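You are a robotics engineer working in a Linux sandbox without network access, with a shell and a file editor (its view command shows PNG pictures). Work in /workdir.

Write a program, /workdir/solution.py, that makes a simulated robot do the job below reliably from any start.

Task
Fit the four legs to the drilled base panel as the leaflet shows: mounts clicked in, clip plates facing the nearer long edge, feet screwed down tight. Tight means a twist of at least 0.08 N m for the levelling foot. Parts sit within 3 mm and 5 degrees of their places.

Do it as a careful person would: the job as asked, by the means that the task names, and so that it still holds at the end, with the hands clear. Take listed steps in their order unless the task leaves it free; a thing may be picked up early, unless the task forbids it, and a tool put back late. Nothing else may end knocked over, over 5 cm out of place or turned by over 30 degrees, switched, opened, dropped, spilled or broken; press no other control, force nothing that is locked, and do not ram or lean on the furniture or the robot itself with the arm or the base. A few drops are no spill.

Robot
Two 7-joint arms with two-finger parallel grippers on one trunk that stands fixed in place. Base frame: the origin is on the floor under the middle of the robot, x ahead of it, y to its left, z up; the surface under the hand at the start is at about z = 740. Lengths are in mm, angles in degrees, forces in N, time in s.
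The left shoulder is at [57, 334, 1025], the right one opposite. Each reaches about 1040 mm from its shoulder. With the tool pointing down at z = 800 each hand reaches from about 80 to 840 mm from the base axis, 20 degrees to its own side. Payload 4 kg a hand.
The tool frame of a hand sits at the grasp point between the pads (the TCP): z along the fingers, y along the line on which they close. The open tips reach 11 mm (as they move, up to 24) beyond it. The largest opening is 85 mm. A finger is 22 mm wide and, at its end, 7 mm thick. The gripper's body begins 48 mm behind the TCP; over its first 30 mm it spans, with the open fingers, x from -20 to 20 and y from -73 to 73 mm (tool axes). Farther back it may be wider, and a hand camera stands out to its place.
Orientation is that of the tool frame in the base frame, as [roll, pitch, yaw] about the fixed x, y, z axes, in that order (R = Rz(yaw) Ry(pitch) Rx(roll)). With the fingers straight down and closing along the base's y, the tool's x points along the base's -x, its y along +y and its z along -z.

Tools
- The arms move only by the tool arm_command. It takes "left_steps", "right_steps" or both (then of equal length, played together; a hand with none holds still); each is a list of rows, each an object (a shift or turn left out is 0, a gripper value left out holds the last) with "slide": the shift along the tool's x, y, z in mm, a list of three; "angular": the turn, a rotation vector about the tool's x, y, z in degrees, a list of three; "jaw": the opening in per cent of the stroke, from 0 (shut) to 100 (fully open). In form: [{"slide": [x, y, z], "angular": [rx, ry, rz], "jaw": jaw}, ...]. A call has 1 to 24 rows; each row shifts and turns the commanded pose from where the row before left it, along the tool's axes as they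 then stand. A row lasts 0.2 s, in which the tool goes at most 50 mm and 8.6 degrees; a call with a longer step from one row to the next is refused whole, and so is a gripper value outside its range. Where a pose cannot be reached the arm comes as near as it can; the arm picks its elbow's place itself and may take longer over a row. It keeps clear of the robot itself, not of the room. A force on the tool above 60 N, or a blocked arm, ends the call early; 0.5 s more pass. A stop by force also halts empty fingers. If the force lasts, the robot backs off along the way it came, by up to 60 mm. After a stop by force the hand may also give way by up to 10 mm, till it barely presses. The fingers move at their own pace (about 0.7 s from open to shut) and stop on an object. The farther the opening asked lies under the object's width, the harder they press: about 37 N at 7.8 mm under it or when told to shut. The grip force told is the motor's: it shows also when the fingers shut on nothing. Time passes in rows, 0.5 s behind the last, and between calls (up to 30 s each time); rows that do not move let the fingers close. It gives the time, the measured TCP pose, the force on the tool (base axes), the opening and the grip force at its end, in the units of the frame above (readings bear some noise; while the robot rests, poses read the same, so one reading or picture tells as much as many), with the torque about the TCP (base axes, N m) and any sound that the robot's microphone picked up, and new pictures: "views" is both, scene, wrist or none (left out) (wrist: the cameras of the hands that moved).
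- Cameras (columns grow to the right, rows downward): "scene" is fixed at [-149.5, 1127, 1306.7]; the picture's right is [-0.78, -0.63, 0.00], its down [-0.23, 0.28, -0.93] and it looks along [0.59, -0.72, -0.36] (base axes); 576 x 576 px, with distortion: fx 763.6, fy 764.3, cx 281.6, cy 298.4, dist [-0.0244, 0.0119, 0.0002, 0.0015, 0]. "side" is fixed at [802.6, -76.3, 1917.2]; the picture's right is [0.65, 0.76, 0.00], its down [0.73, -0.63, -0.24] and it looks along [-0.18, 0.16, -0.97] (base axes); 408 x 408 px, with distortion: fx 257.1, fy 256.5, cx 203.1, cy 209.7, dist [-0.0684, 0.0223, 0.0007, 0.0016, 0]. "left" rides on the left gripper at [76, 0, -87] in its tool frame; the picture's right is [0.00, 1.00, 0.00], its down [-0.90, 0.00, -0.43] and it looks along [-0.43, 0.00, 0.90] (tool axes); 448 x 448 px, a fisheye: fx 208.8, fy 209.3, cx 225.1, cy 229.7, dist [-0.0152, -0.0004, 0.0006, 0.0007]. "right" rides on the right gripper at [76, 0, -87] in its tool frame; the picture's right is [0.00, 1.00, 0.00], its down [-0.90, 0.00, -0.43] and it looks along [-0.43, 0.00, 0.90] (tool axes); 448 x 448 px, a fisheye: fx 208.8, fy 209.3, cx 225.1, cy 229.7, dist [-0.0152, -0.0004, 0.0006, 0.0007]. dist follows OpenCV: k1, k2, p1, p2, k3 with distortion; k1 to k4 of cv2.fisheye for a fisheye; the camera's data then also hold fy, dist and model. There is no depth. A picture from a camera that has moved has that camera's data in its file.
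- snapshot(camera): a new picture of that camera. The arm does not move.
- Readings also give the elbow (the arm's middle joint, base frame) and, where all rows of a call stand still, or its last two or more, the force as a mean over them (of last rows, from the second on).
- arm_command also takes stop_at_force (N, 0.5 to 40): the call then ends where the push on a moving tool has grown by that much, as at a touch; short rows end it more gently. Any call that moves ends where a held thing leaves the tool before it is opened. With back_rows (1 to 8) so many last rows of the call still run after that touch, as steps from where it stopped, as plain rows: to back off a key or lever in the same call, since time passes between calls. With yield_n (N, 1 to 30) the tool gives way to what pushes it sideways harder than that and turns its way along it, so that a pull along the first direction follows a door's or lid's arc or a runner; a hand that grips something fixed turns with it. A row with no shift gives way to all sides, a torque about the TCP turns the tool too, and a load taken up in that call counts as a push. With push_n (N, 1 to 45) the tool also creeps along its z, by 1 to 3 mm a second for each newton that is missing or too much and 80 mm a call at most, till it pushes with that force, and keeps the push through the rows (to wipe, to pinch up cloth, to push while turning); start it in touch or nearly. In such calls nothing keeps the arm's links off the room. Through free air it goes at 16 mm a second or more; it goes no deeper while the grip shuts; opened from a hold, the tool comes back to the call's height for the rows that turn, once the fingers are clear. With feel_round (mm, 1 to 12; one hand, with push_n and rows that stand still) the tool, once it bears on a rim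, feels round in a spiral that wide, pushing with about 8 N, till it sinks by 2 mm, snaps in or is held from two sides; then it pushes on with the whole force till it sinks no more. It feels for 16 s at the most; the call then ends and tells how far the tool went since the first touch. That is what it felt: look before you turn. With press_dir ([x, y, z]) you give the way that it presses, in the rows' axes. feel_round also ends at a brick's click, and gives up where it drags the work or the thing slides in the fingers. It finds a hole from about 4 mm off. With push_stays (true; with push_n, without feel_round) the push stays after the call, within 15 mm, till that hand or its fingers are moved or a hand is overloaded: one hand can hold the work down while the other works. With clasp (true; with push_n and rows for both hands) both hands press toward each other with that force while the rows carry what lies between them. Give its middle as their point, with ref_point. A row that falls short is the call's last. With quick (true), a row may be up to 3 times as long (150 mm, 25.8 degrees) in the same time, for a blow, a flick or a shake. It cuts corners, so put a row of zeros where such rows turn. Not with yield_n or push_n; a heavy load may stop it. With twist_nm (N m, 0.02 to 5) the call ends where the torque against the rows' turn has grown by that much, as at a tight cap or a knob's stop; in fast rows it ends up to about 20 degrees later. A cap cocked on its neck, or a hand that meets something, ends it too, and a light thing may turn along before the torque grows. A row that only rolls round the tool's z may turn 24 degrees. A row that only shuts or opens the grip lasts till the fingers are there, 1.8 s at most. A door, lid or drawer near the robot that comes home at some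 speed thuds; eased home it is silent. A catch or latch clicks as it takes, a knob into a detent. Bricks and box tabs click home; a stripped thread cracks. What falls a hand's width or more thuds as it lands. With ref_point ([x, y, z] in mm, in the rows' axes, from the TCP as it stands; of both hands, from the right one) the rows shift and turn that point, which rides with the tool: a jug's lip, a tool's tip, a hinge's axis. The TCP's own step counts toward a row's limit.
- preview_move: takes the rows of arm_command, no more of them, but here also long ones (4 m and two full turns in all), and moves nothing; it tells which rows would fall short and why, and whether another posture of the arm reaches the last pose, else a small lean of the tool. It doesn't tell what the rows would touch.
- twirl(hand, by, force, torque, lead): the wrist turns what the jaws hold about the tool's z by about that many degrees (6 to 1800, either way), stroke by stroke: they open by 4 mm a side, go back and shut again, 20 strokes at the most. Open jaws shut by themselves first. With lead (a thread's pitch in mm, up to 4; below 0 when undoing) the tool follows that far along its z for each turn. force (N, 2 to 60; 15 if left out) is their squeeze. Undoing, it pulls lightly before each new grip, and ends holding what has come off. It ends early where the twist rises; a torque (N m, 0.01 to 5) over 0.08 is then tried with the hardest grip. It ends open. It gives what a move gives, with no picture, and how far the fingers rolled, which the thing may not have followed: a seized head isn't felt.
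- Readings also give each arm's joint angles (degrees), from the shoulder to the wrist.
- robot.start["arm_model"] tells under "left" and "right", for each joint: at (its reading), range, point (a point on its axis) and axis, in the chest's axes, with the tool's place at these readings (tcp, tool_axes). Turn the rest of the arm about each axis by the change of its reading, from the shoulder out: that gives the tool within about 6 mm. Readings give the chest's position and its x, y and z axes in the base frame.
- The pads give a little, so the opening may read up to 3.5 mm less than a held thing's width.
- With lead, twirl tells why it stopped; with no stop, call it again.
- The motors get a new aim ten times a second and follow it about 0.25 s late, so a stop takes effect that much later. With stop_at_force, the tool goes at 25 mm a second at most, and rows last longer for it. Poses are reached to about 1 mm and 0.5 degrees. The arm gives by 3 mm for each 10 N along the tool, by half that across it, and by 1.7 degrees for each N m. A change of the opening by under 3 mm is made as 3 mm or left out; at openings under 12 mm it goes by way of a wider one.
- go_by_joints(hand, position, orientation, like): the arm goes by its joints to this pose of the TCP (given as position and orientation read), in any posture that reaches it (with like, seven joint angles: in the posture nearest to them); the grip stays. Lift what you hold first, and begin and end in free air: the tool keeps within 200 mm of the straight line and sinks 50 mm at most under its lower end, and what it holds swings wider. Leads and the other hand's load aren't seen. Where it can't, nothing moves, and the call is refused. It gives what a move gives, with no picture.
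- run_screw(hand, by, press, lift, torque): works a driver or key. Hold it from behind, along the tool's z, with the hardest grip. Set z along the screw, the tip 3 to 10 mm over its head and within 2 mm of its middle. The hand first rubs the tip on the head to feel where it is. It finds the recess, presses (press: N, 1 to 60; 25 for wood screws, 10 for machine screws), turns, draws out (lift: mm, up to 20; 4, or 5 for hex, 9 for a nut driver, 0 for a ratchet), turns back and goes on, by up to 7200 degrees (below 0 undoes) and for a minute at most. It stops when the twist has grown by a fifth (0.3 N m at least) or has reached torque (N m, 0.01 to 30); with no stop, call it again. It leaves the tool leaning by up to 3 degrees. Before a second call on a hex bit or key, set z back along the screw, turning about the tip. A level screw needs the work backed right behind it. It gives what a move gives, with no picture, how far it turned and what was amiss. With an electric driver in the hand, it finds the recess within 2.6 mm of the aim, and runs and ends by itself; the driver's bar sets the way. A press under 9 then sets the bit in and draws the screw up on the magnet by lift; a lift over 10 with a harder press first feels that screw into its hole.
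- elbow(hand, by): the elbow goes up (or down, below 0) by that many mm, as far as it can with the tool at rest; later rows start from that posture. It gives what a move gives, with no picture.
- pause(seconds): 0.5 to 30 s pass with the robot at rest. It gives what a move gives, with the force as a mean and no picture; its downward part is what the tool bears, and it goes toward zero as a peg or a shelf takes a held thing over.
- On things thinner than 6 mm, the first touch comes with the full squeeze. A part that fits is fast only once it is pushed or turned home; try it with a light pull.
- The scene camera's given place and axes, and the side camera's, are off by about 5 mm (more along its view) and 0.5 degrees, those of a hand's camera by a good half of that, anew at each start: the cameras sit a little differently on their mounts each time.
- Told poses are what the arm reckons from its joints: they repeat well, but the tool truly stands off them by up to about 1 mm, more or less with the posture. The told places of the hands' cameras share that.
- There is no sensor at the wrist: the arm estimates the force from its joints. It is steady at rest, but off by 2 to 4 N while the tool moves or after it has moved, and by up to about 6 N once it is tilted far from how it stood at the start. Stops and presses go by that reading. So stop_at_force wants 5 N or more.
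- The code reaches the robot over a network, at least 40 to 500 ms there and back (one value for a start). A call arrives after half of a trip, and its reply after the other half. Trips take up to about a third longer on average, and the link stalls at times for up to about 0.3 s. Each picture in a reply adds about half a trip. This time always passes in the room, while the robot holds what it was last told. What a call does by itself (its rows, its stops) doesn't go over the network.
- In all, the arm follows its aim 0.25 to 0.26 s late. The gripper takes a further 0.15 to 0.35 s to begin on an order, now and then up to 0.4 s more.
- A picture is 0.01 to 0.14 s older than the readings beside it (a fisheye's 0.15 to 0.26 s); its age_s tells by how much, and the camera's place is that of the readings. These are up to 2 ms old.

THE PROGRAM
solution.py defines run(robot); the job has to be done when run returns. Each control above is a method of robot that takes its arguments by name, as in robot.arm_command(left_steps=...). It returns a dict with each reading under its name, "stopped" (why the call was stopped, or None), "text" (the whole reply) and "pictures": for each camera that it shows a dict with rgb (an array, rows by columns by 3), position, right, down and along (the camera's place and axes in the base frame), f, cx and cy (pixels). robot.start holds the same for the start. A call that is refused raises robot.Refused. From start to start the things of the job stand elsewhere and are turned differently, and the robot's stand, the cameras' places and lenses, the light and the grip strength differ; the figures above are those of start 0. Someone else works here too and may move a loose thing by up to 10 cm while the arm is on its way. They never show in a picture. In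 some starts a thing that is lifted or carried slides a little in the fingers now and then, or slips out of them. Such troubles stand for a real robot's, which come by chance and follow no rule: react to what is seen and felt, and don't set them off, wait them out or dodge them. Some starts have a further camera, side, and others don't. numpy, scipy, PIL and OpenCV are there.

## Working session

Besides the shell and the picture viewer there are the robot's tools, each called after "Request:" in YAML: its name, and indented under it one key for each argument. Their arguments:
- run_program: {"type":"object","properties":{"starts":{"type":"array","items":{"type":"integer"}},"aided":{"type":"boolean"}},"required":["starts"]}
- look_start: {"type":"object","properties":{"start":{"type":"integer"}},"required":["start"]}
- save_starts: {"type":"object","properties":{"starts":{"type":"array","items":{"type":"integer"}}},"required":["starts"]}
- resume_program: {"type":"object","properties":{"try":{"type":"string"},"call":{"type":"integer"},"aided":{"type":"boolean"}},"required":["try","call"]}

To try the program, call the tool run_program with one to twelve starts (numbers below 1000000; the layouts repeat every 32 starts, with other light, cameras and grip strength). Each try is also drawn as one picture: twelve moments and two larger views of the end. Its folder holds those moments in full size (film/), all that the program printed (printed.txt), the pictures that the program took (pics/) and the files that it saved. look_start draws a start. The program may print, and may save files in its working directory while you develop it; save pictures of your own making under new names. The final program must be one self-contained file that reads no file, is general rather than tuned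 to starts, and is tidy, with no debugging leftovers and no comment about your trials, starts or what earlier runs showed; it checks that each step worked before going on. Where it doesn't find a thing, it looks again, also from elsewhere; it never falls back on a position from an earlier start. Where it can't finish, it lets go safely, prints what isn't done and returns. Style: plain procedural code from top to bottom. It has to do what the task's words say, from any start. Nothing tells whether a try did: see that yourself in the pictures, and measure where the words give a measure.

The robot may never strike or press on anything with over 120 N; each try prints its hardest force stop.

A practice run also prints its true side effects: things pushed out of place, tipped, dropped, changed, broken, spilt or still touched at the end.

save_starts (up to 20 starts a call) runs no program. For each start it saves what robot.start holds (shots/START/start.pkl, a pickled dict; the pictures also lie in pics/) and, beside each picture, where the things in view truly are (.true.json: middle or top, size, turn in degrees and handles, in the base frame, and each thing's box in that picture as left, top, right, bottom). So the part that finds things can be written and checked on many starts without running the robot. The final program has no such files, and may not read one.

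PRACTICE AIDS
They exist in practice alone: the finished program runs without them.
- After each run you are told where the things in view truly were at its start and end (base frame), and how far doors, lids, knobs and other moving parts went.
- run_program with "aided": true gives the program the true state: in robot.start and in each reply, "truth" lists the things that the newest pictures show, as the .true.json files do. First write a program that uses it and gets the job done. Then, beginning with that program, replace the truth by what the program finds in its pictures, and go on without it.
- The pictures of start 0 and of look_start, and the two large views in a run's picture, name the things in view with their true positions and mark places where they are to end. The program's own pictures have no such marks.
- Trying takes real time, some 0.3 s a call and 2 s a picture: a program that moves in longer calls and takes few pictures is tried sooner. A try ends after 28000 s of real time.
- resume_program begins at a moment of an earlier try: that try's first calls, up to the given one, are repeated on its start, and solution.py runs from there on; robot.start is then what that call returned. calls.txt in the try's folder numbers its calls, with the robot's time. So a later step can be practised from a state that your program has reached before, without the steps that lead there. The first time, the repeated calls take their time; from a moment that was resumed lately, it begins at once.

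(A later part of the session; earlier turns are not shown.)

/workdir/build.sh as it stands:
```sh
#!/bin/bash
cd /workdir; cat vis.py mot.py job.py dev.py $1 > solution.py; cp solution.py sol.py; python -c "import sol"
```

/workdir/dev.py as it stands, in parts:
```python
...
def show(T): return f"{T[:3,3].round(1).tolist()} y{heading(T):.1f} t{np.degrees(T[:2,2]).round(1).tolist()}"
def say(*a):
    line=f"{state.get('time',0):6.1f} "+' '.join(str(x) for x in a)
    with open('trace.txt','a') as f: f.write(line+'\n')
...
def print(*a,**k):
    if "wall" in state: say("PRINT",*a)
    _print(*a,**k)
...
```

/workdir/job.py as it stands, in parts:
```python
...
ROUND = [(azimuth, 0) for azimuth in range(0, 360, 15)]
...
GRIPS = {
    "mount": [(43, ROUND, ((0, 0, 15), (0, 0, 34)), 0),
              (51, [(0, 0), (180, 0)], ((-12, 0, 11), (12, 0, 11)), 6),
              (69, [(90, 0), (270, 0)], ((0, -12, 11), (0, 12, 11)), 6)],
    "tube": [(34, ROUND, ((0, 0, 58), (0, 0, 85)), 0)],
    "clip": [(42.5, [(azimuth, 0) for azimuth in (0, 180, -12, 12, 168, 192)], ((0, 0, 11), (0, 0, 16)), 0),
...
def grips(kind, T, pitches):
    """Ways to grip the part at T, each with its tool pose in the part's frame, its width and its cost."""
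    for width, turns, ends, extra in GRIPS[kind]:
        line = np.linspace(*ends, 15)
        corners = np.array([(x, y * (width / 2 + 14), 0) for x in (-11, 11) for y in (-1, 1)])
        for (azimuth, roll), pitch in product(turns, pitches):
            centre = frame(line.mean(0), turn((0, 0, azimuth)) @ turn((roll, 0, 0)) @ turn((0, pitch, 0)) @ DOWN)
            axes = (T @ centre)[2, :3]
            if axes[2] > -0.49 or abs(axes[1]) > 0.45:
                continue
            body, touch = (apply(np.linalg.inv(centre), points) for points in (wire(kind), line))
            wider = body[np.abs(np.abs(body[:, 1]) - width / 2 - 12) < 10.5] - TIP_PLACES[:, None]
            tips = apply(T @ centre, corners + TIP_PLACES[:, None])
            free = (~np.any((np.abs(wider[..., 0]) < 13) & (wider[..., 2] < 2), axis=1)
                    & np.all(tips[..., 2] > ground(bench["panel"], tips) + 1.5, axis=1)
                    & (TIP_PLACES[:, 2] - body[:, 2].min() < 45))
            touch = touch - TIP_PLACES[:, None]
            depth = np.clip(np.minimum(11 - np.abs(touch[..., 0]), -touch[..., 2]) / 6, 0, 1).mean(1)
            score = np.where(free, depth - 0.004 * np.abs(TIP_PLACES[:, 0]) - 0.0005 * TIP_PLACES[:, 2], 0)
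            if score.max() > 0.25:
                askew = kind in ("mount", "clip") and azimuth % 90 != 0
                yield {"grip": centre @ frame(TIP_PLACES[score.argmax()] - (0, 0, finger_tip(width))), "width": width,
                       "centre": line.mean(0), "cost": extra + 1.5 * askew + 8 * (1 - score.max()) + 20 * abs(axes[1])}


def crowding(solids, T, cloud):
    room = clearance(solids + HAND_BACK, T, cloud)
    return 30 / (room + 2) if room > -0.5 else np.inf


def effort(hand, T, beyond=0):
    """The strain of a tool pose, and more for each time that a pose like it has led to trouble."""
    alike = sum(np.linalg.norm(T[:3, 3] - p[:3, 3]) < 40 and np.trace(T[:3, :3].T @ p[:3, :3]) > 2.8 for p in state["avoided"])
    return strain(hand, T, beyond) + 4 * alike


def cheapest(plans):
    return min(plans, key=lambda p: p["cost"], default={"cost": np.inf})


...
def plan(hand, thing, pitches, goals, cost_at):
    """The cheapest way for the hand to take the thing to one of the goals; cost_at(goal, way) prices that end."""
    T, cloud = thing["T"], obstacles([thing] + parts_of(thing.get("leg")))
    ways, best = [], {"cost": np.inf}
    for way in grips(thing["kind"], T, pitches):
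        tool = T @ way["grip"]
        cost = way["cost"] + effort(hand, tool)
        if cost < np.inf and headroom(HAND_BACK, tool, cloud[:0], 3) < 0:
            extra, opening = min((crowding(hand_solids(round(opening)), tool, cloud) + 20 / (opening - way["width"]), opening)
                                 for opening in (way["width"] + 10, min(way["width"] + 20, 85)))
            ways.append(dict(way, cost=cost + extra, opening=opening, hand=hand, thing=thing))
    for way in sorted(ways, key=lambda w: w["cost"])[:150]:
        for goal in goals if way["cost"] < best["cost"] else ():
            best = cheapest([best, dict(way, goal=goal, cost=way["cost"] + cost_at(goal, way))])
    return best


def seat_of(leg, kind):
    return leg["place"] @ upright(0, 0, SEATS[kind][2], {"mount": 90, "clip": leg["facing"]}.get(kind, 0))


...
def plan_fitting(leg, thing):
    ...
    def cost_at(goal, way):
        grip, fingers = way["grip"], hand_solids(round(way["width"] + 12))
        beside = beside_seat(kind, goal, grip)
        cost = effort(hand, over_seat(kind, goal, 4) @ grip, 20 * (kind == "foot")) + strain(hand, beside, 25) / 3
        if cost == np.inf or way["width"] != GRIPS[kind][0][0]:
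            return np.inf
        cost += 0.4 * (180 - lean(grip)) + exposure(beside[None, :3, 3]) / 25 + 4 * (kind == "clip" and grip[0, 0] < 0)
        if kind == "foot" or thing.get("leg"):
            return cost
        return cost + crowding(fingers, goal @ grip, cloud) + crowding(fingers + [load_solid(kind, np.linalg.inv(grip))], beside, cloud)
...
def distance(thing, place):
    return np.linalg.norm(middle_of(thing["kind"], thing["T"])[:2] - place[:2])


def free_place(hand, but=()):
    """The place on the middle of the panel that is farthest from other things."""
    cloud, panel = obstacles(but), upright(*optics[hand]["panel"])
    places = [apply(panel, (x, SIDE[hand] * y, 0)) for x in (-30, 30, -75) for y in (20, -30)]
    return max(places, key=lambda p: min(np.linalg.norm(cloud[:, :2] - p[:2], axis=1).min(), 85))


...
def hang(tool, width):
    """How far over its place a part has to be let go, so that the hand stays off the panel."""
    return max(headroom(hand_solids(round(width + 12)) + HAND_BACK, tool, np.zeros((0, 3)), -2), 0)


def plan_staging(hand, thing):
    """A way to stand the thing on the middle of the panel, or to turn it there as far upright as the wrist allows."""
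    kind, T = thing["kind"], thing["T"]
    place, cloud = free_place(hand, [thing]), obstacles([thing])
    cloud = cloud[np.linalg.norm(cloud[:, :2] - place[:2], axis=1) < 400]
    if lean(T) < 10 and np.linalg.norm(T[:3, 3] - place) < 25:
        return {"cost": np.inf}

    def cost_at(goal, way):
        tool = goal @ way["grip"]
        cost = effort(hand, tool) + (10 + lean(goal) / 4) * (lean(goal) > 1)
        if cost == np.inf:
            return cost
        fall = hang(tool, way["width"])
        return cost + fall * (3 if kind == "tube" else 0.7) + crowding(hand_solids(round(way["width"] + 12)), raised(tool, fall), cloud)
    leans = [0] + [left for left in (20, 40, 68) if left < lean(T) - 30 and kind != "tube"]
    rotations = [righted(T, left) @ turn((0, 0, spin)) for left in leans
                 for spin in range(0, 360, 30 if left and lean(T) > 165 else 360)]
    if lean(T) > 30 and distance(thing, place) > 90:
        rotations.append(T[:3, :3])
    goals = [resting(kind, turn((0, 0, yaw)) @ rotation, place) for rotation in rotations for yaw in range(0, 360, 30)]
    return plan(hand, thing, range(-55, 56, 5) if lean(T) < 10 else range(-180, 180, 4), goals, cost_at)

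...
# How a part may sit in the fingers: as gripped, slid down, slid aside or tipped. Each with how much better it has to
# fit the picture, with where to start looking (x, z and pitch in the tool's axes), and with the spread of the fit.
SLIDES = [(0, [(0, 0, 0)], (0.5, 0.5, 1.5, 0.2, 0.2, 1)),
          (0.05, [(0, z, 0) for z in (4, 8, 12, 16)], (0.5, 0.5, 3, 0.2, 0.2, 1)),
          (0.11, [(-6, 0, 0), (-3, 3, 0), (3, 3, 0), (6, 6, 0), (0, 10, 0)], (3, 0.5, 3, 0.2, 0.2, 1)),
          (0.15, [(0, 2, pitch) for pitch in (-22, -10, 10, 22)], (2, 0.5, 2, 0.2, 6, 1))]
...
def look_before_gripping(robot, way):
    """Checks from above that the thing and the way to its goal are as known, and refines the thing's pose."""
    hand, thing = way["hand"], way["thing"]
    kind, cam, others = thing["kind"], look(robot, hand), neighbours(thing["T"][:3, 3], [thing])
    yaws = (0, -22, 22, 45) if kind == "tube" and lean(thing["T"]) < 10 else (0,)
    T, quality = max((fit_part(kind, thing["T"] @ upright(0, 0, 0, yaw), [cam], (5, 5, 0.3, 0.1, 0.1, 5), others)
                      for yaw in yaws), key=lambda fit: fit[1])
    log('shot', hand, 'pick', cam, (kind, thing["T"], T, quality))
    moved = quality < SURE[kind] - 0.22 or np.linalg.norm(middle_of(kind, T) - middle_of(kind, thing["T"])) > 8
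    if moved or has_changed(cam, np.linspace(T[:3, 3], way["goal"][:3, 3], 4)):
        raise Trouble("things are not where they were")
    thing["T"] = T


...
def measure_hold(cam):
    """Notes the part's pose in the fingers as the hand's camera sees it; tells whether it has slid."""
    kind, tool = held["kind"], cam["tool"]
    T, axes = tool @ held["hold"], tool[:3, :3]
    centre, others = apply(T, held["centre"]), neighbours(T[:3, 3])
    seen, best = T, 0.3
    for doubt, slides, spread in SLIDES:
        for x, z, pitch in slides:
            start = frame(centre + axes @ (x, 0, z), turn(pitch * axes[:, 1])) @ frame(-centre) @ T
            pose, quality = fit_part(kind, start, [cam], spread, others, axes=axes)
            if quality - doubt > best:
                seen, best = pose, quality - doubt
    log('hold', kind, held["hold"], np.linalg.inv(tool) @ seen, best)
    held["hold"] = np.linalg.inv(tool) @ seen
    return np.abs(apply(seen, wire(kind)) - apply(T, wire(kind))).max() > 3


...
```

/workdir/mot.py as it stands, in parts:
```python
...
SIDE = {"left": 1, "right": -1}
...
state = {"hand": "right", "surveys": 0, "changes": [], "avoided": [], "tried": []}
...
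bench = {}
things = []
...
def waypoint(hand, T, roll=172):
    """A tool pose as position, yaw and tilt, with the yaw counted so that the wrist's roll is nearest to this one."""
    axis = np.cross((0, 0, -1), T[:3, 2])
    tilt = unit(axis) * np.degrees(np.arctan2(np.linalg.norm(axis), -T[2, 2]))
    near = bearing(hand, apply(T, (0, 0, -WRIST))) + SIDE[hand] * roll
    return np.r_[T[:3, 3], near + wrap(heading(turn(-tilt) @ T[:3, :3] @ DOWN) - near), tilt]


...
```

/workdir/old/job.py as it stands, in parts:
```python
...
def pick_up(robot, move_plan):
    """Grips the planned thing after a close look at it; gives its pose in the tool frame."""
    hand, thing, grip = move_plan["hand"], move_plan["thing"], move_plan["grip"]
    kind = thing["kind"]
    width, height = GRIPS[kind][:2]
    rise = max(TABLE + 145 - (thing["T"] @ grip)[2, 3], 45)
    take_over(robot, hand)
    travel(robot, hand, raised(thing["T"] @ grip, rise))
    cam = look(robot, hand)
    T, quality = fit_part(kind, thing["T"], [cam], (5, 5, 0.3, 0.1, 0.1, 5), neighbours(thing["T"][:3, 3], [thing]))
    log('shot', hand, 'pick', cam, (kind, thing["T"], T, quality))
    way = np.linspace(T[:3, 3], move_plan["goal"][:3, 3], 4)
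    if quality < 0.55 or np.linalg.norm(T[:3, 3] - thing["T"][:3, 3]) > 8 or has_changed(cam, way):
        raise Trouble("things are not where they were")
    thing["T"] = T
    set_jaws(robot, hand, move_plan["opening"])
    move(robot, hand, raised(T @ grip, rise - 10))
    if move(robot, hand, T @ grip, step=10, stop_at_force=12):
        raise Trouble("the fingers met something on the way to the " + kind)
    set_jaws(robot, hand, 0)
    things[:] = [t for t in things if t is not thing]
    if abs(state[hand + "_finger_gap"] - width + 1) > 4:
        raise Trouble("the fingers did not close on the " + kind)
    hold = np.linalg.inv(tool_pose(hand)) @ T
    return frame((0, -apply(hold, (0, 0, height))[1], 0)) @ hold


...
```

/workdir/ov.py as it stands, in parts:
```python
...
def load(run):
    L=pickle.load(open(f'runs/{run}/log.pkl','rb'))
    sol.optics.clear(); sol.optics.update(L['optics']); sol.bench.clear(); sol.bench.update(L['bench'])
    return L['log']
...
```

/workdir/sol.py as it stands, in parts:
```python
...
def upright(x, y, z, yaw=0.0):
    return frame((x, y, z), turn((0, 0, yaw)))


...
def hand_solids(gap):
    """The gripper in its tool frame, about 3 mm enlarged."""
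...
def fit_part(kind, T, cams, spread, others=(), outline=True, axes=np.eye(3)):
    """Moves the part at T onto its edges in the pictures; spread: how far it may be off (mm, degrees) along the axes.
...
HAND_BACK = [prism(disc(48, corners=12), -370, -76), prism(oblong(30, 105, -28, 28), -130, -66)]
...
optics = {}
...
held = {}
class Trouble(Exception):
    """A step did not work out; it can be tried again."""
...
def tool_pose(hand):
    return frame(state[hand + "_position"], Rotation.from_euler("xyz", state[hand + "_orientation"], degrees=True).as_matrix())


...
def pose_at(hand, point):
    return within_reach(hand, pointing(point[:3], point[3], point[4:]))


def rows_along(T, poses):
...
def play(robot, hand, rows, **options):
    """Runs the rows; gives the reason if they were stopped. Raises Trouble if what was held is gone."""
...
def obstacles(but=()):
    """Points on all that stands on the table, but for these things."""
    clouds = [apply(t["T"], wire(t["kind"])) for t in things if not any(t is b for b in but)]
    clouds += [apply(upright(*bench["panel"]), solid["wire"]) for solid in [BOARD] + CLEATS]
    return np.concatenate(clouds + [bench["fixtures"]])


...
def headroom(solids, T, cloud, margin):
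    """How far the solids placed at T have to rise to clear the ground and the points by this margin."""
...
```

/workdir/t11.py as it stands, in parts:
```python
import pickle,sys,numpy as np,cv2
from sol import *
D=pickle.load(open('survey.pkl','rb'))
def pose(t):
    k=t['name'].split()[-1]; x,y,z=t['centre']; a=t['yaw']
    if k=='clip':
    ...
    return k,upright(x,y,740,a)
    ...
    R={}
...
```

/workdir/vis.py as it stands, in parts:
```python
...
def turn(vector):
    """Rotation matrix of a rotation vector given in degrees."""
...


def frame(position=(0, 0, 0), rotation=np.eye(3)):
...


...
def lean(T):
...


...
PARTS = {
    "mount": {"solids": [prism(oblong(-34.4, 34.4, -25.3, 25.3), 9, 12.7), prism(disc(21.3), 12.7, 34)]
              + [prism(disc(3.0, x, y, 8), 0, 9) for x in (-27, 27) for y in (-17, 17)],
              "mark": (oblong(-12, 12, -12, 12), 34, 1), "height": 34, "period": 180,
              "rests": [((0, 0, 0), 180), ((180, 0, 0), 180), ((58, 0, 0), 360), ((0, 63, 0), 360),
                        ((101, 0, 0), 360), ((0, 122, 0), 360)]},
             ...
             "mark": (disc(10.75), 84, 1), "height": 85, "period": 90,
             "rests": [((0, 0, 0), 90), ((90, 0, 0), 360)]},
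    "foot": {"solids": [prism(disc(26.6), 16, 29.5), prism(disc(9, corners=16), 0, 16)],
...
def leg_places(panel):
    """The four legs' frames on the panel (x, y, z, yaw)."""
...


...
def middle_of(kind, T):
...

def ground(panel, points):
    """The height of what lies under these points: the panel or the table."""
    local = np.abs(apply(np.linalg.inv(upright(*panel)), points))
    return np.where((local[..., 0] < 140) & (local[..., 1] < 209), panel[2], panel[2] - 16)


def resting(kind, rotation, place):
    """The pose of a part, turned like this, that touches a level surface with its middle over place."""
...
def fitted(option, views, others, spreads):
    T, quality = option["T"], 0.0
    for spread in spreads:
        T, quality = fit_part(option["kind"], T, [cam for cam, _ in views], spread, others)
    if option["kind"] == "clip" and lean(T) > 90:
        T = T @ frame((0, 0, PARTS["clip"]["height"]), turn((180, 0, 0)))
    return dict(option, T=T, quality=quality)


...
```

```bash
cd /workdir; cat t30.py; cat x_drop.py; cat t45.py; cat t48.py; cat t37.py; grep -h "PRINT" runs/021*/trace.txt runs/014*/trace.txt | cut -d: -f2 | sort | uniq -c | sort -rn
```

```text
from t26 import *
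from t20 import CEN
import time
from multiprocessing import Pool
sol.log=lambda *a:None
def setup(s,things):
    sol.bench.clear(); sol.bench.update(s['bench']); sol.optics.update(s['optics']); sol.things[:]=things
    sol.state.update({'chest position':[0,0,1025],'chest axes':np.eye(3)})
def desc(p):
    if p['cost']==np.inf: return 'inf'
    h=p['hand']; a=waypoint(h,p['thing']['T']@p['grip']); b=waypoint(h,p['goal']@p['grip'])
    return f"c{p['cost']:.0f} {h[0]} w{p['width']} tilt{np.linalg.norm(a[4:]):.0f}>{np.linalg.norm(b[4:]):.0f} L{lean(p['goal']):.0f} fall{hang(p['goal']@p['grip'],p['width']):.0f}"
if __name__=='__main__':
    s=S[0]; setup(s,[])
    for k in PARTS:
        T=upright(600,400,740); g=[w for w in grips(k,T,(0,))][0]; print(k,g['grip'][:3,3].round(1),round(g['cost'],1))
    for k,p in PARTS.items():
        for rest,_ in p['rests'][1:]:
            out=[]; t0=time.time()
            for pos,yaw in (((560,400),0),((560,400),100),((560,400),200),((700,450),290),((470,330),45),((800,350),150)):
                th={'kind':k,'T':resting(k,turn((0,0,yaw))@turn(rest),(*pos,740))}; setup(s,[th])
                out.append(desc(cheapest(plan_staging(h,th) for h in SIDE)))
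            print(k,rest,' | '.join(out),f'{(time.time()-t0)/6:.1f}s')

def _run(robot):
    note(robot.start); log('start',robot); explore(robot)
    global has_changed
    has_changed=lambda *a: False
    rng=np.random.default_rng(int(abs(state['left_position'][0]*10+optics['left']['white'][0]*100)))
    legs=[{"name":str(i),"hand":h,"fitted":[],"place":leg_places(optics[h]["panel"])[i],"facing":180 if i<2 else 0} for h,i in (("left",1),("left",3),("right",0),("right",2))]
    for n in range(14):
        hand='left' if n<7 else 'right'; kind=['mount','foot','tube','clip','foot','mount','clip'][n%7]
        try:
            leg=[l for l in legs if l['hand']==hand][rng.integers(2)]
            c=[t for t in things if t['kind']==kind and lean(t['T'])<5 and SIDE[hand]*(t['T'][1,3]-state['middle'][1])>215]
            p=min((plan_fitting(leg,t) for t in c),key=lambda p:p['cost'],default={'cost':np.inf})
            if p['cost']>60: continue
            hold=pick_up(robot,p)
            goal=beside_seat(kind,p['goal'],np.linalg.inv(hold))
            got=[]
            global play
            keep=play
            play=lambda r,h,rows,**k: got.append(rows)
            try: travel(robot,hand,goal,load_solid(kind,hold))
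            except Trouble: pass
            play=keep
            rows=got[0]; i=int(rng.integers(1,max(2,len(rows)-2)))
            rows=rows[:i+3]; rows[i]=dict(rows[i],jaw=100)
            play(robot,hand,rows)
            say('DROP',kind,i,len(got[0]),show(tool_pose(hand)@hold))
        except Trouble as t: say('trouble',t)
        try:
            set_jaws(robot,hand,85); T=tool_pose(hand); move(robot,hand,raised(T,max(TABLE+150-T[2,3],20)))
            survey(robot,hand)
            say('truth',[(t['name'].split()[-1],t['centre'],t['tilt']) for t in state['truth'] if t['tilt']])
        except Trouble as t: say('trouble',t)
    log('end')
# all first surveys in one file
from ov import *
from t11 import pose
import glob
NM={'leg mount':'mount','leg tube':'tube','kickboard clip':'clip','levelling foot':'foot'}
import os
X=pickle.load(open('first.pkl','rb')) if os.path.exists('first.pkl') else {}
if not X:
    for s,d in pickle.load(open('survey.pkl','rb')).items():
        X[f'old{s}']=dict(cams=[{k:v for k,v in c.items() if k!='tones'} for c in d['cams']],panel=d['panel'],truth=d['things'])
for run in sorted(os.listdir('runs')):
    if run[:3]>='011' and run not in X and os.path.exists(f'runs/{run}/log.pkl'):
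        L=load(run); tr={}
        if len(L)<18 or not all(e['tag']=='station' for e in L[:18]) or not L[0].get('truth'): continue
        for e in L[:18]:
            for t in e['truth'] or []:
                if t['name'] in NM: tr[tuple(t['centre'])]=t
        cams=[dict(camera({k:v for k,v in e.items() if k not in('truth','things')},sol.optics[e['hand']]['mounting']),white=sol.optics[e['hand']]['white']) for e in L[:18]]
        X[run]=dict(cams=cams,panel=sol.bench['panel'],truth=list(tr.values()))
pickle.dump(X,open('first.pkl','wb')); print({k:len(v['truth']) for k,v in X.items() if len(v['truth'])!=16},len(X))
# regression on first surveys
from ov import *
from t11 import pose
from multiprocessing import Pool
import time
X=pickle.load(open('first.pkl','rb')); sol.log=lambda *a:None
def one(n):
    d=X[n]; t0=time.time(); cams=[dict(c,tones=tones(c,c['white'])) for c in d['cams']]
    sol.bench.update(map_bench(cams,d['panel'])); sol.things.clear()
    doubts=recognise(cams,sol.bench['open']); o=[]; Q={}
    for k,T in map(pose,d['truth']):
        e,t=min(((np.linalg.norm(T[:2,3]-t['T'][:2,3]),t) for t in sol.things),key=lambda x:x[0])
        dy=abs(wrap(heading(T)-heading(t['T']),PARTS[k]['period'])) if k!='foot' else 0
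        Q.setdefault(k,[]).append(t['quality'])
        if e>3 or t['kind']!=k or dy>4 or lean(t['T'])>3: o.append(f"{k[0]}{T[:2,3].round().astype(int).tolist()} e{e:.0f} y{dy:.0f} l{lean(t['T']):.0f} {t['kind'][0]} q{t['quality']:.2f}")
    return f"{n[-7:]} n{len(sol.things)} d{len(doubts)} q"+'/'.join(f"{100*min(Q[k]):.0f}" for k in PARTS)+f" {time.time()-t0:.0f}s "+' '.join(o)
if __name__=='__main__':
    with Pool(2) as p: print('\n'.join(p.map(one,[n for n in X if len(sys.argv)<2 or any(a in n for a in sys.argv[1:])],1)))
# recognition of displaced parts: all logged surveys
from ov import *
from t20 import CEN
import time,glob
from multiprocessing import Pool
sol.log=lambda *a:None
NM={'leg mount':'mount','leg tube':'tube','kickboard clip':'clip','levelling foot':'foot'}
S=[dict(s,known=[]) for s in pickle.load(open('drops.pkl','rb')) if s['truth']]
for f in sorted(glob.glob('sv*.pkl')):
    for c in pickle.load(open(f,'rb')):
        c['cams']=[camera(e,c['optics'][c['hand']]['mounting']) for e in c['shots']]; S.append(c)
cases=[]; seen=set()
for i,s in enumerate(S):
    P=s['bench']['panel']
    for x in s['truth']:
        c=np.array(x['centre']); kind=NM.get(x['name'])
        if not kind or c[2]<700 or SIDE[s['hand']]*(c[1]-P[1])<-90: continue
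        if any(np.linalg.norm(apply(t['T'],CEN[t['kind']])-c)<8 for t in s['known']): continue
        key=(s['run'],tuple(c),s['hand'])
        if key in seen or not(x['tilt'] or ground(P,c)>750): continue
        seen.add(key); cases.append((i,x))
def prep(s): return [dict(c,tones=tones(c,s['optics'][s['hand']]['white'])) for c in s['cams']]
def one(b):
    i,x=b; s=S[i]; cams=prep(s); B=s['bench']; kind=NM[x['name']]
    d=np.linalg.norm(B['grid'][...,:2]-x['centre'][:2],axis=2)
    first=find_parts(cams,B,s['known'],d<90,lacking(s['known']))[0]; f=[t for t in first if t['quality']>SURE[t['kind']]]
    def match(f): return min([(np.linalg.norm(apply(t['T'],CEN[t['kind']])-x['centre']),t) for t in f],key=lambda c:c[0],default=(99,None))
    if match(f)[0]>20: f=f+[t for t in find_parts(cams,B,s['known']+f,d<60,[kind],True)[0] if t['kind']==kind]
    d,t=match(f)
    dl=99 if t is None else min(abs(lean(t['T'])-x['tilt']),abs(180-lean(t['T'])-x['tilt']) if kind=='clip' else 99)
    fp=[(t['kind'],round(t['quality'],2)) for t in f if min(np.linalg.norm(apply(t['T'],CEN[t['kind']])-y['centre']) for y in s['truth'])>12]
    ok=d<4 and t['kind']==kind and dl<6
    if ok and kind=='clip' and not x['tilt']: ok=abs(wrap(x['yaw']-90-heading(t['T'])))<4
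    return ok and not fp,f"{i}{kind[0]}{x['tilt']}{'P' if ground(B['panel'],np.array(x['centre']))>750 else ''} "+(f"{'ok' if ok else 'BAD '+t['kind']} d{d:.0f} l{dl:.0f} q{t['quality']:.2f}" if d<30 else 'NONE')+(f" fp{fp}" if fp else '')
if __name__=='__main__':
    sel=[b for b in cases if len(sys.argv)<2 or NM[b[1]['name']] in sys.argv[1:]]
    t0=time.time()
    with Pool(2) as p: R=p.map(one,sel,1)
    print(sum(r[0] for r in R),len(R),round(time.time()-t0),'s:','; '.join(r[1] for r in R if not r[0] or len(sys.argv)>1))
     11  no foot was found that can be gripped
     10  no tube was found that can be gripped
      4  the part slipped out of the fingers
      3  things are not where they were
      3  the fingers did not close on the clip
      2  the fingers did not close on the mount
      1 1444.3 PRINT All four legs are fitted.
      1 1407.4 PRINT All four legs are fitted.
      1 1400.8 PRINT All four legs are fitted.
      1 1386.7 PRINT All four legs are fitted.
      1 1375.3 PRINT All four legs are fitted.
      1 1362.8 PRINT All four legs are fitted.
      1 1362.6 PRINT All four legs are fitted.
      1 1353.7 PRINT All four legs are fitted.
      1 1346.9 PRINT All four legs are fitted.
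      1 1316.3 PRINT All four legs are fitted.
      1 1259.1 PRINT All four legs are fitted.
      1 1251.2 PRINT All four legs are fitted.
      1 1248.8 PRINT All four legs are fitted.
      1 1243.5 PRINT All four legs are fitted.
      1  tube of the far right leg, clip of the far right leg, clip of the near right leg, clip of the far left leg, clip of the near left leg, foot of the near left leg, foot of the far left leg, foot of the near right leg, foot of the far right leg
      1  the foot slid in the fingers
      1  the fingers did not close on the foot
      1  foot of the near left leg, foot of the far left leg, foot of the near right leg, foot of the far right leg
```

```bash
cd /workdir; mkdir -p old/v21; cp vis.py mot.py job.py dev.py old/v21/
python - <<'E'
import re
v=open('vis.py').read()
v=v.replace('''"rests": [((0, 0, 0), 90), ((90, 0, 0), 360)]},''','''"rests": [((0, 0, 0), 90), ((180, 0, 0), 90), ((90, 0, 0), 180), ((-90, 0, 0), 180)]},''')
open('vis.py','w').write(v)
j=open('job.py').read()
j=j.replace('''    for doubt, slides, spread in SLIDES:
''','''    for doubt, slides, spread in SLIDES[:-1] if kind == "tube" else SLIDES:
''')
j=j.replace('''# fit the picture, with where to start looking (x, z and pitch in the tool's axes), and with the spread of the fit.
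''','''# fit the picture, with where to start looking (x, z and pitch in the tool's axes), and with the spread of the fit.
# A tube is seen nearly end-on, which tells nothing about its tipping.
''')
j=j.replace('''    leans = [0] + [left for left in (20, 40, 68) if left < lean(T) - 30 and kind != "tube"]''','''    leans = [0] + [left for left in ((90,) if kind == "tube" else (20, 40, 68)) if left < lean(T) - 30]''')
open('job.py','w').write(j)
E
./build.sh; cat > t62.py <<'E'
from ov import *
from multiprocessing import Pool
import time
L=load('021_start17'); sol.log=lambda *a:None
sol.state.update({'chest position':[0,0,1025],'chest axes':np.eye(3)})
def desc(p):
    if p['cost']==np.inf: return 'inf'
    h=p['hand']; a=waypoint(h,p['thing']['T']@p['grip']); b=waypoint(h,p['goal']@p['grip'])
    return f"c{p['cost']:.0f}{h[0]} {np.linalg.norm(a[4:]):.0f}>{np.linalg.norm(b[4:]):.0f} L{lean(p['goal']):.0f} f{hang(p['goal']@p['grip'],p['width']):.0f}"
def legs(upto):
    out=[]
    for i,p in enumerate(leg_places(sol.bench['panel'])):
        leg={'place':p,'facing':180 if i<2 else 0}
        for k in list(PARTS.keys() and ['mount','tube','clip','foot'])[:upto]: out.append({'kind':k,'T':seat_of(leg,k),'leg':leg})
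    return out
def one(a):
    k,rest,upto,d=a
    sol.things[:]=legs(upto); place=free_place('right'); R=turn(rest); z=R[:,2]
    th={'kind':k,'T':resting(k,turn((0,0,d-np.degrees(np.arctan2(z[1],z[0]))))@R,place)}; sol.things.append(th)
    return desc(cheapest(plan_staging(h,th) for h in SIDE))
if __name__=='__main__':
    with Pool(2) as p:
        for k,rest,upto in eval(sys.argv[1]):
            t0=time.time(); R=p.map(one,[(k,rest,upto,d) for d in range(0,360,30)])
            print(k,rest,' | '.join(R),f'{(time.time()-t0)/6:.0f}s')
E
OMP_NUM_THREADS=1 python t62.py "[('tube',(90,0,0),2),('tube',(180,0,0),2),('foot',(42,0,0),4),('foot',(90,0,0),4),('foot',(180,0,0),4),('clip',(0,90,0),3),('clip',(0,-90,0),3),('clip',(90,0,0),3),('mount',(58,0,0),1),('mount',(0,63,0),1),('mount',(101,0,0),1),('mount',(0,122,0),1),('mount',(180,0,0),1)]"
```

```text
tube (90, 0, 0) inf | c17l 30>60 L0 f0 | c13l 42>48 L0 f0 | c13l 42>48 L0 f0 | c14l 38>52 L0 f0 | c13l 42>48 L0 f0 | c13r 42>48 L0 f0 | c16r 42>48 L0 f0 | c19r 30>60 L0 f0 | c16r 34>56 L0 f0 | c15r 38>52 L0 f0 | inf 1s
tube (180, 0, 0) inf | inf | inf | inf | inf | inf | inf | inf | inf | inf | inf | inf 1s
foot (42, 0, 0) c5l 14>28 L0 f0 | c5l 22>20 L0 f0 | c5l 22>20 L0 f0 | c5l 22>20 L0 f0 | c5l 22>20 L0 f0 | c5l 22>20 L0 f0 | c5l 22>20 L0 f0 | c5l 22>20 L0 f0 | c5r 22>20 L0 f0 | c5r 18>24 L0 f0 | c6l 6>36 L0 f0 | c6l 6>36 L0 f0 4s
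foot (90, 0, 0) c21l 33>60 L0 f0 | c13l 34>56 L0 f0 | c12l 46>44 L0 f0 | c13l 42>48 L0 f0 | c14l 42>48 L0 f0 | c12r 50>40 L0 f0 | c11r 42>48 L0 f0 | c12l 38>52 L0 f0 | c25r 30>40 L20 f0 | c16r 38>52 L0 f0 | c14r 42>48 L0 f0 | c21r 30>60 L0 f0 6s
foot (180, 0, 0) inf | inf | inf | inf | inf | inf | inf | inf | inf | inf | inf | inf 8s
clip (0, 90, 0) c22l 32>60 L0 f0 | c14l 34>56 L0 f0 | c12l 50>40 L0 f0 | c12l 50>40 L0 f0 | c13l 46>44 L0 f0 | c12l 50>40 L0 f0 | c12l 46>44 L0 f0 | c12l 42>48 L0 f1 | c16r 42>48 L0 f1 | c14r 46>44 L0 f1 | c13r 46>44 L0 f1 | c19r 30>60 L0 f1 8s
clip (0, -90, 0) c25l 18>52 L20 f0 | c14l 34>56 L0 f0 | c13l 42>48 L0 f1 | c13l 46>44 L0 f0 | c13l 46>44 L0 f0 | c12l 50>40 L0 f0 | c12l 42>48 L0 f1 | c13l 34>56 L0 f0 | c20r 38>52 L0 f2 | c14r 38>52 L0 f1 | c14r 46>44 L0 f1 | c19r 30>60 L0 f1 4s
clip (90, 0, 0) c36l 0>50 L40 f1 | c36l 0>50 L40 f1 | c36l 0>50 L40 f1 | c36l 0>50 L40 f1 | c36l 0>50 L40 f1 | c36l 0>50 L40 f1 | c36r 0>50 L40 f1 | c36r 0>50 L40 f1 | c36r 0>50 L40 f1 | c36r 0>50 L40 f1 | c36l 0>50 L40 f1 | c36l 0>50 L40 f1 2s
mount (58, 0, 0) c9l 18>40 L0 f0 | c8l 22>36 L0 f0 | c8l 22>36 L0 f0 | c8l 22>36 L0 f0 | c8r 22>36 L0 f0 | c8r 22>36 L0 f0 | c8l 22>36 L0 f0 | c8l 22>36 L0 f0 | c8l 22>36 L0 f0 | c8l 22>36 L0 f0 | c8r 22>36 L0 f0 | c9l 14>44 L0 f0 3s
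mount (0, 63, 0) c11l 19>44 L0 f0 | c9l 27>36 L0 f0 | c9l 31>32 L0 f0 | c9l 31>32 L0 f0 | c9l 31>32 L0 f0 | c9l 31>32 L0 f0 | c9l 31>32 L0 f0 | c9l 31>32 L0 f0 | c9r 31>32 L0 f0 | c9r 31>32 L0 f0 | c9r 31>32 L0 f0 | c11l 11>52 L0 f0 3s
mount (101, 0, 0) c30l 17>44 L40 f0 | c26l 43>60 L0 f0 | c16l 45>56 L0 f0 | c17l 57>44 L0 f0 | c17l 57>44 L0 f0 | c16l 57>44 L0 f0 | c16r 49>52 L0 f0 | c16r 53>48 L0 f0 | c17r 49>52 L0 f0 | c16r 53>48 L0 f0 | c17r 53>48 L0 f0 | c30l 13>48 L40 f0 5s
mount (0, 122, 0) c38l 26>56 L40 f0 | c33l 34>48 L40 f0 | c31l 46>56 L20 f0 | c32l 46>36 L40 f0 | c31l 46>36 L40 f0 | c31l 46>36 L40 f0 | c31r 50>52 L20 f0 | c32r 46>36 L40 f0 | c32r 46>36 L40 f0 | c32r 46>36 L40 f0 | c32r 46>36 L40 f0 | c37r 30>52 L40 f0 3s
mount (180, 0, 0) c52r 60>52 L68 f0 | c52l 60>52 L68 f0 | c52l 60>52 L68 f0 | c52r 60>52 L68 f0 | c52r 60>52 L68 f0 | c52l 60>52 L68 f0 | c52r 60>52 L68 f0 | c52l 60>52 L68 f0 | c52l 60>52 L68 f0 | c52r 60>52 L68 f0 | c52r 60>52 L68 f0 | c52l 60>52 L68 f0 4s
```

```bash
cd /workdir; cat > t63.py <<'E'
from t62 import *
for upto in (0,3,4):
    sol.things[:]=legs(upto); place=free_place('right')
    th={'kind':'foot','T':resting('foot',turn((180,0,0)),place)}; sol.things.append(th)
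    print(upto,place,[desc(plan_staging(h,th)) for h in SIDE])
G=[w for w in grips('foot',th['T'],range(-180,180,4))]
print(sorted({(round(180-lean(th['T']@w['grip'])),round(w['cost'],1)) for w in G}))
cloud=obstacles([th])
for w in G:
    tool=th['T']@w['grip']
    if 50<180-lean(tool)<54: print(round(180-lean(tool)),tool[:3,2].round(2),tool[:3,0].round(2),[round(effort(h,tool),1) for h in SIDE],round(headroom(HAND_BACK,tool,cloud[:0],3),1),round(crowding(hand_solids(64),tool,cloud),1))
E
OMP_NUM_THREADS=1 python t63.py | head -40
```

```text
0 [574.94  55.37 755.89] ['inf', 'inf']
3 [574.94  55.37 755.89] ['inf', 'inf']
4 [574.94  55.37 755.89] ['inf', 'inf']
[(0, np.float64(3.2)), (4, np.float64(3.5)), (8, np.float64(3.8)), (12, np.float64(3.9)), (16, np.float64(3.9)), (20, np.float64(4.2)), (24, np.float64(4.2)), (28, np.float64(4.5)), (32, np.float64(4.4)), (36, np.float64(4.3)), (40, np.float64(4.3)), (44, np.float64(4.3)), (48, np.float64(4.3)), (52, np.float64(4.3)), (56, np.float64(4.3)), (60, np.float64(4.3))]
52 [ 0.79 -0.   -0.62] [0.62 0.   0.79] [np.float64(5.5), np.float64(5.5)] -29.0 0.9
52 [-0.79 -0.   -0.62] [ 0.62 -0.   -0.79] [inf, inf] 22.1 2.0
52 [ 0.76 -0.2  -0.62] [ 0.59 -0.16  0.79] [np.float64(5.5), np.float64(5.6)] -29.0 0.9
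52 [-0.76  0.2  -0.62] [ 0.59 -0.16 -0.79] [inf, inf] 22.1 2.4
52 [ 0.68 -0.39 -0.62] [ 0.53 -0.31  0.79] [np.float64(5.5), np.float64(5.7)] -29.0 0.9
52 [-0.68  0.39 -0.62] [ 0.53 -0.31 -0.79] [inf, inf] 22.1 inf
52 [ 0.56 -0.56 -0.62] [ 0.44 -0.44  0.79] [np.float64(5.5), np.float64(5.9)] -29.0 1.7
52 [-0.56  0.56 -0.62] [ 0.44 -0.44 -0.79] [inf, np.float64(9.0)] 22.1 inf
52 [ 0.39 -0.68 -0.62] [ 0.31 -0.53  0.79] [np.float64(5.5), np.float64(9.0)] -29.0 inf
52 [-0.39  0.68 -0.62] [ 0.31 -0.53 -0.79] [inf, np.float64(5.6)] 22.1 inf
52 [ 0.2  -0.76 -0.62] [ 0.16 -0.59  0.79] [np.float64(5.5), inf] -29.0 inf
52 [-0.2   0.76 -0.62] [ 0.16 -0.59 -0.79] [inf, np.float64(5.7)] 22.1 2.1
52 [ 0.   -0.79 -0.62] [ 0.   -0.62  0.79] [np.float64(5.6), inf] -29.0 13.6
52 [-0.    0.79 -0.62] [ 0.   -0.62 -0.79] [inf, np.float64(5.9)] 22.1 inf
52 [-0.2  -0.76 -0.62] [-0.16 -0.59  0.79] [np.float64(5.7), inf] -29.0 1.5
52 [ 0.2   0.76 -0.62] [-0.16 -0.59 -0.79] [np.float64(6.1), np.float64(6.2)] 22.1 inf
52 [-0.39 -0.68 -0.62] [-0.31 -0.53  0.79] [np.float64(5.8), inf] -29.0 inf
52 [ 0.39  0.68 -0.62] [-0.31 -0.53 -0.79] [np.float64(5.5), inf] 22.1 inf
52 [-0.56 -0.56 -0.62] [-0.44 -0.44  0.79] [np.float64(7.4), inf] -29.0 5.1
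52 [ 0.56  0.56 -0.62] [-0.44 -0.44 -0.79] [np.float64(5.5), inf] 22.1 inf
52 [-0.68 -0.39 -0.62] [-0.53 -0.31  0.79] [inf, inf] -29.0 0.9
52 [ 0.68  0.39 -0.62] [-0.53 -0.31 -0.79] [np.float64(5.6), inf] 22.1 inf
52 [-0.76 -0.2  -0.62] [-0.59 -0.16  0.79] [inf, inf] -29.0 0.9
52 [ 0.76  0.2  -0.62] [-0.59 -0.16 -0.79] [np.float64(5.8), np.float64(6.3)] 6.1 inf
52 [-0.79 -0.   -0.62] [-0.62  0.    0.79] [inf, inf] -29.0 1.3
52 [ 0.79  0.   -0.62] [-0.62 -0.   -0.79] [np.float64(6.1), np.float64(5.9)] 6.1 14.9
52 [-0.76  0.2  -0.62] [-0.59  0.16  0.79] [inf, inf] -29.0 1.1
52 [ 0.76 -0.2  -0.62] [-0.59  0.16 -0.79] [np.float64(6.7), np.float64(5.7)] 6.1 inf
52 [-0.68  0.39 -0.62] [-0.53  0.31  0.79] [inf, inf] -29.0 inf
52 [ 0.68 -0.39 -0.62] [-0.53  0.31 -0.79] [inf, np.float64(5.6)] 22.1 inf
52 [-0.56  0.56 -0.62] [-0.44  0.44  0.79] [inf, np.float64(9.3)] -29.0 inf
52 [ 0.56 -0.56 -0.62] [-0.44  0.44 -0.79] [inf, np.float64(5.5)] 22.1 inf
52 [-0.39  0.68 -0.62] [-0.31  0.53  0.79] [inf, np.float64(5.7)] -29.0 inf
52 [ 0.39 -0.68 -0.62] [-0.31  0.53 -0.79] [np.float64(6.3), np.float64(8.4)] 22.1 inf
52 [-0.2   0.76 -0.62] [-0.16  0.59  0.79] [inf, np.float64(5.6)] -29.0 2.1
52 [ 0.2  -0.76 -0.62] [-0.16  0.59 -0.79] [np.float64(5.9), inf] 22.1 inf
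```

```bash
cd /workdir; sed -i 's/key=lambda w: w\["cost"\])\[:150\]:/key=lambda w: w["cost"]):/' job.py; ./build.sh; OMP_NUM_THREADS=1 python t62.py "[('tube',(90,0,0),2),('foot',(180,0,0),4),('foot',(90,0,0),4),('mount',(180,0,0),1),('clip',(90,0,0),3)]"
```

```text
tube (90, 0, 0) inf | c17l 30>60 L0 f0 | c13l 42>48 L0 f0 | c13l 42>48 L0 f0 | c14l 38>52 L0 f0 | c13l 42>48 L0 f0 | c13r 42>48 L0 f0 | c16r 42>48 L0 f0 | c19r 30>60 L0 f0 | c16r 34>56 L0 f0 | c15r 38>52 L0 f0 | inf 1s
foot (180, 0, 0) c51l 60>52 L68 f0 | c51l 60>52 L68 f0 | c51l 60>52 L68 f0 | c51l 60>52 L68 f0 | c51l 60>52 L68 f0 | c51l 60>52 L68 f0 | c51l 60>52 L68 f0 | c51l 60>52 L68 f0 | c51l 60>52 L68 f0 | c51l 60>52 L68 f0 | c51l 60>52 L68 f0 | c51l 60>52 L68 f0 16s
foot (90, 0, 0) c21l 33>60 L0 f0 | c13l 34>56 L0 f0 | c12l 46>44 L0 f0 | c13l 42>48 L0 f0 | c14l 42>48 L0 f0 | c12r 50>40 L0 f0 | c11r 42>48 L0 f0 | c12l 38>52 L0 f0 | c25r 30>40 L20 f0 | c16r 38>52 L0 f0 | c14r 42>48 L0 f0 | c21r 30>60 L0 f0 7s
mount (180, 0, 0) c52r 60>52 L68 f0 | c52l 60>52 L68 f0 | c52l 60>52 L68 f0 | c52r 60>52 L68 f0 | c52r 60>52 L68 f0 | c52l 60>52 L68 f0 | c52r 60>52 L68 f0 | c52l 60>52 L68 f0 | c52l 60>52 L68 f0 | c52r 60>52 L68 f0 | c52r 60>52 L68 f0 | c52l 60>52 L68 f0 4s
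clip (90, 0, 0) c36l 0>50 L40 f1 | c36l 0>50 L40 f1 | c36l 0>50 L40 f1 | c36l 0>50 L40 f1 | c36l 0>50 L40 f1 | c36l 0>50 L40 f1 | c36r 0>50 L40 f1 | c36r 0>50 L40 f1 | c36r 0>50 L40 f1 | c36r 0>50 L40 f1 | c36l 0>50 L40 f1 | c36l 0>50 L40 f1 2s
```

```bash
cd /workdir; python - <<'E'
j=open('job.py').read()
def rep(a,b):
    global j
    assert j.count(a)==1,a
    j=j.replace(a,b)
rep('''    "tube": [(34, ROUND, ((0, 0, 58), (0, 0, 85)), 0)],''','''    "tube": [(34, ROUND, ((0, 0, 58), (0, 0, 85)), 0), (33.9, ROUND, ((0, 0, 22), (0, 0, 49)), 6)],''')
rep('''    """A way to stand the thing on the middle of the panel, or to turn it there as far upright as the wrist allows."""''',
'''    """A way to stand the thing on the middle of the panel, or to turn it there as far upright as the wrist allows,
    or else to lay it there with its top toward the robot."""''')
rep('''        cost = effort(hand, tool) + (10 + lean(goal) / 4) * (lean(goal) > 1)
        if cost == np.inf:
            return cost
''','''        cost = effort(hand, tool)
        if cost == np.inf:
            return cost
        if lean(goal) > 1:
            cost += 14 + lean(goal) / 4 + 4 * goal[0, 2] + 25 * (lean(goal) > lean(T) - 1)
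''')
rep('''    if lean(T) > 30 and distance(thing, place) > 90:
''','''    if lean(T) > 30:
''')
rep('''    yaws = (0, -22, 22, 45) if kind == "tube" and lean(thing["T"]) < 10 else (0,)
    T, quality = max((fit_part(kind, thing["T"] @ upright(0, 0, 0, yaw), [cam], (5, 5, 0.3, 0.1, 0.1, 5), others)
                      for yaw in yaws), key=lambda fit: fit[1])
''','''    variants = [np.eye(4)] + [upright(0, 0, 0, yaw) for yaw in (-22, 22, 45)] * (kind == "tube") + [upended(kind)] * (kind == "tube")
    T, quality = max((fit_part(kind, thing["T"] @ variant, [cam], (5, 5, 0.3, 0.1, 0.1, 5), others)
                      for variant in variants), key=lambda fit: fit[1])
''')
open('job.py','w').write(j)
E
grep -n "variants" job.py
```

```text
187:    variants = [np.eye(4)] + [upright(0, 0, 0, yaw) for yaw in (-22, 22, 45)] * (kind == "tube") + [upended(kind)] * (kind == "tube")
189:                      for variant in variants), key=lambda fit: fit[1])
```

```bash
cd /workdir; python - <<'E'
j=open('job.py').read()
def rep(a,b):
    global j
    assert j.count(a)==1,a
    j=j.replace(a,b)
rep('(33.9, ROUND','(34, ROUND')
rep('''"centre": line.mean(0), "cost": extra''','''"centre": line.mean(0), "makeshift": extra > 0,
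                       "cost": extra''')
rep('''if cost == np.inf or way["width"] != GRIPS[kind][0][0]:''','''if cost == np.inf or way["makeshift"]:''')
rep('''    variants = [np.eye(4)] + [upright(0, 0, 0, yaw) for yaw in (-22, 22, 45)] * (kind == "tube") + [upended(kind)] * (kind == "tube")
    T, quality = max((fit_part(kind, thing["T"] @ variant, [cam], (5, 5, 0.3, 0.1, 0.1, 5), others)
                      for variant in variants), key=lambda fit: fit[1])
''','''    starts = [thing["T"]]
    if kind == "tube":
        starts += [thing["T"] @ upright(0, 0, 0, yaw) for yaw in (-22, 22, 45)] + [upended(kind, thing["T"])]
    T, quality = max((fit_part(kind, start, [cam], (5, 5, 0.3, 0.1, 0.1, 5), others) for start in starts), key=lambda fit: fit[1])
''')
rep('''np.linalg.norm(middle_of(kind, T) - middle_of(kind, thing["T"])) > 8''','''np.linalg.norm(T[:3, 3] - thing["T"][:3, 3]) > 8''')
open('job.py','w').write(j)
j=open('vis.py').read()
rep('''        T = T @ frame((0, 0, PARTS["clip"]["height"]), turn((180, 0, 0)))
''','''        T = upended("clip", T)
''')
rep('''def ground(panel, points):''','''def upended(kind, T):
    return T @ frame((0, 0, PARTS[kind]["height"]), turn((180, 0, 0)))


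def ground(panel, points):''')
open('vis.py','w').write(j)
E
cat > x_inj.py <<'E'

CAP=4200
_follow=follow; _carry=carry; INJ={'n':0}
PROB={'mount':0.25,'tube':0.35,'clip':0.25,'foot':0.35}
def carry(robot,tool):
    global follow
    rng=INJ.setdefault('rng',np.random.default_rng(int(optics['left']['white'][0]*1000+optics['left']['mounting'][0]*1e5)%100000))
    kind=held['kind']
    if rng.random()<PROB[kind] and INJ.get(kind,0)<2 and np.linalg.norm(tool[:3,3]-tool_pose(held['hand'])[:3,3])>60:
        INJ[kind]=INJ.get(kind,0)+1
        def follow(robot,hand,points,**o):
            rows=rows_along(tool_pose(hand),[pose_at(hand,p) for p in points])
            i=int(rng.integers(min(4,len(rows)-3),len(rows)-1)); rows=rows[:i+3]+[{}]*2; rows[i]=dict(rows[i],jaw=min(100,(held['width']+14)/0.85))
            hold=held['hold']; held.clear(); play(robot,hand,rows); say('DROP',kind,i,show(tool_pose(hand)@hold))
            raise Trouble("the part slipped out of the fingers")
    try: _carry(robot,tool)
    finally: follow=_follow
E
./build.sh x_inj.py; OMP_NUM_THREADS=1 python t62.py "[('tube',(90,0,0),2),('tube',(180,0,0),2)]"; (OMP_NUM_THREADS=1 python t48.py 021 014 | cut -c1-150)
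```

```text
tube (90, 0, 0) c65r 2>2 L90 f0 | c17l 30>60 L0 f0 | c13l 42>48 L0 f0 | c13l 42>48 L0 f0 | c14l 38>52 L0 f0 | c13l 42>48 L0 f0 | c13r 42>48 L0 f0 | c16r 42>48 L0 f0 | c19r 30>60 L0 f0 | c16r 34>56 L0 f0 | c15r 38>52 L0 f0 | c26r 30>60 L0 f0 6s
tube (180, 0, 0) c54r 48>42 L90 f0 | c55l 48>42 L90 f0 | c54r 48>42 L90 f0 | c54r 48>42 L90 f0 | c55l 48>42 L90 f0 | c54r 48>42 L90 f0 | c54r 48>42 L90 f0 | c55l 48>42 L90 f0 | c54r 48>42 L90 f0 | c54r 48>42 L90 f0 | c55l 48>42 L90 f0 | c54r 48>42 L90 f0 35s
```

```bash
cd /workdir; OMP_NUM_THREADS=1 python t45.py; (OMP_NUM_THREADS=1 python t48.py t17 t34 t35 t36 t37 t38 t39 t40 t41 t45 | cut -c1-150)
```

```text
{} 45
start17 n16 d0 q86/75/98/71 14s 
start17 n16 d0 q85/77/98/73 13s 
start17 n16 d0 q86/73/95/69 13s 
start34 n16 d0 q86/89/97/77 14s 
start35 n16 d0 q86/76/96/72 14s t[460, -483] e1 y21 l0 t q0.76
start36 n16 d0 q82/78/96/64 15s t[531, 563] e2 y39 l0 t q0.78
start37 n16 d0 q87/82/98/76 14s 
start38 n16 d0 q73/77/96/72 20s 
start39 n16 d0 q83/81/86/56 18s 
start40 n16 d0 q85/82/89/67 16s 
start41 n16 d0 q89/80/97/80 14s 
start45 n16 d0 q89/93/99/75 14s 
```

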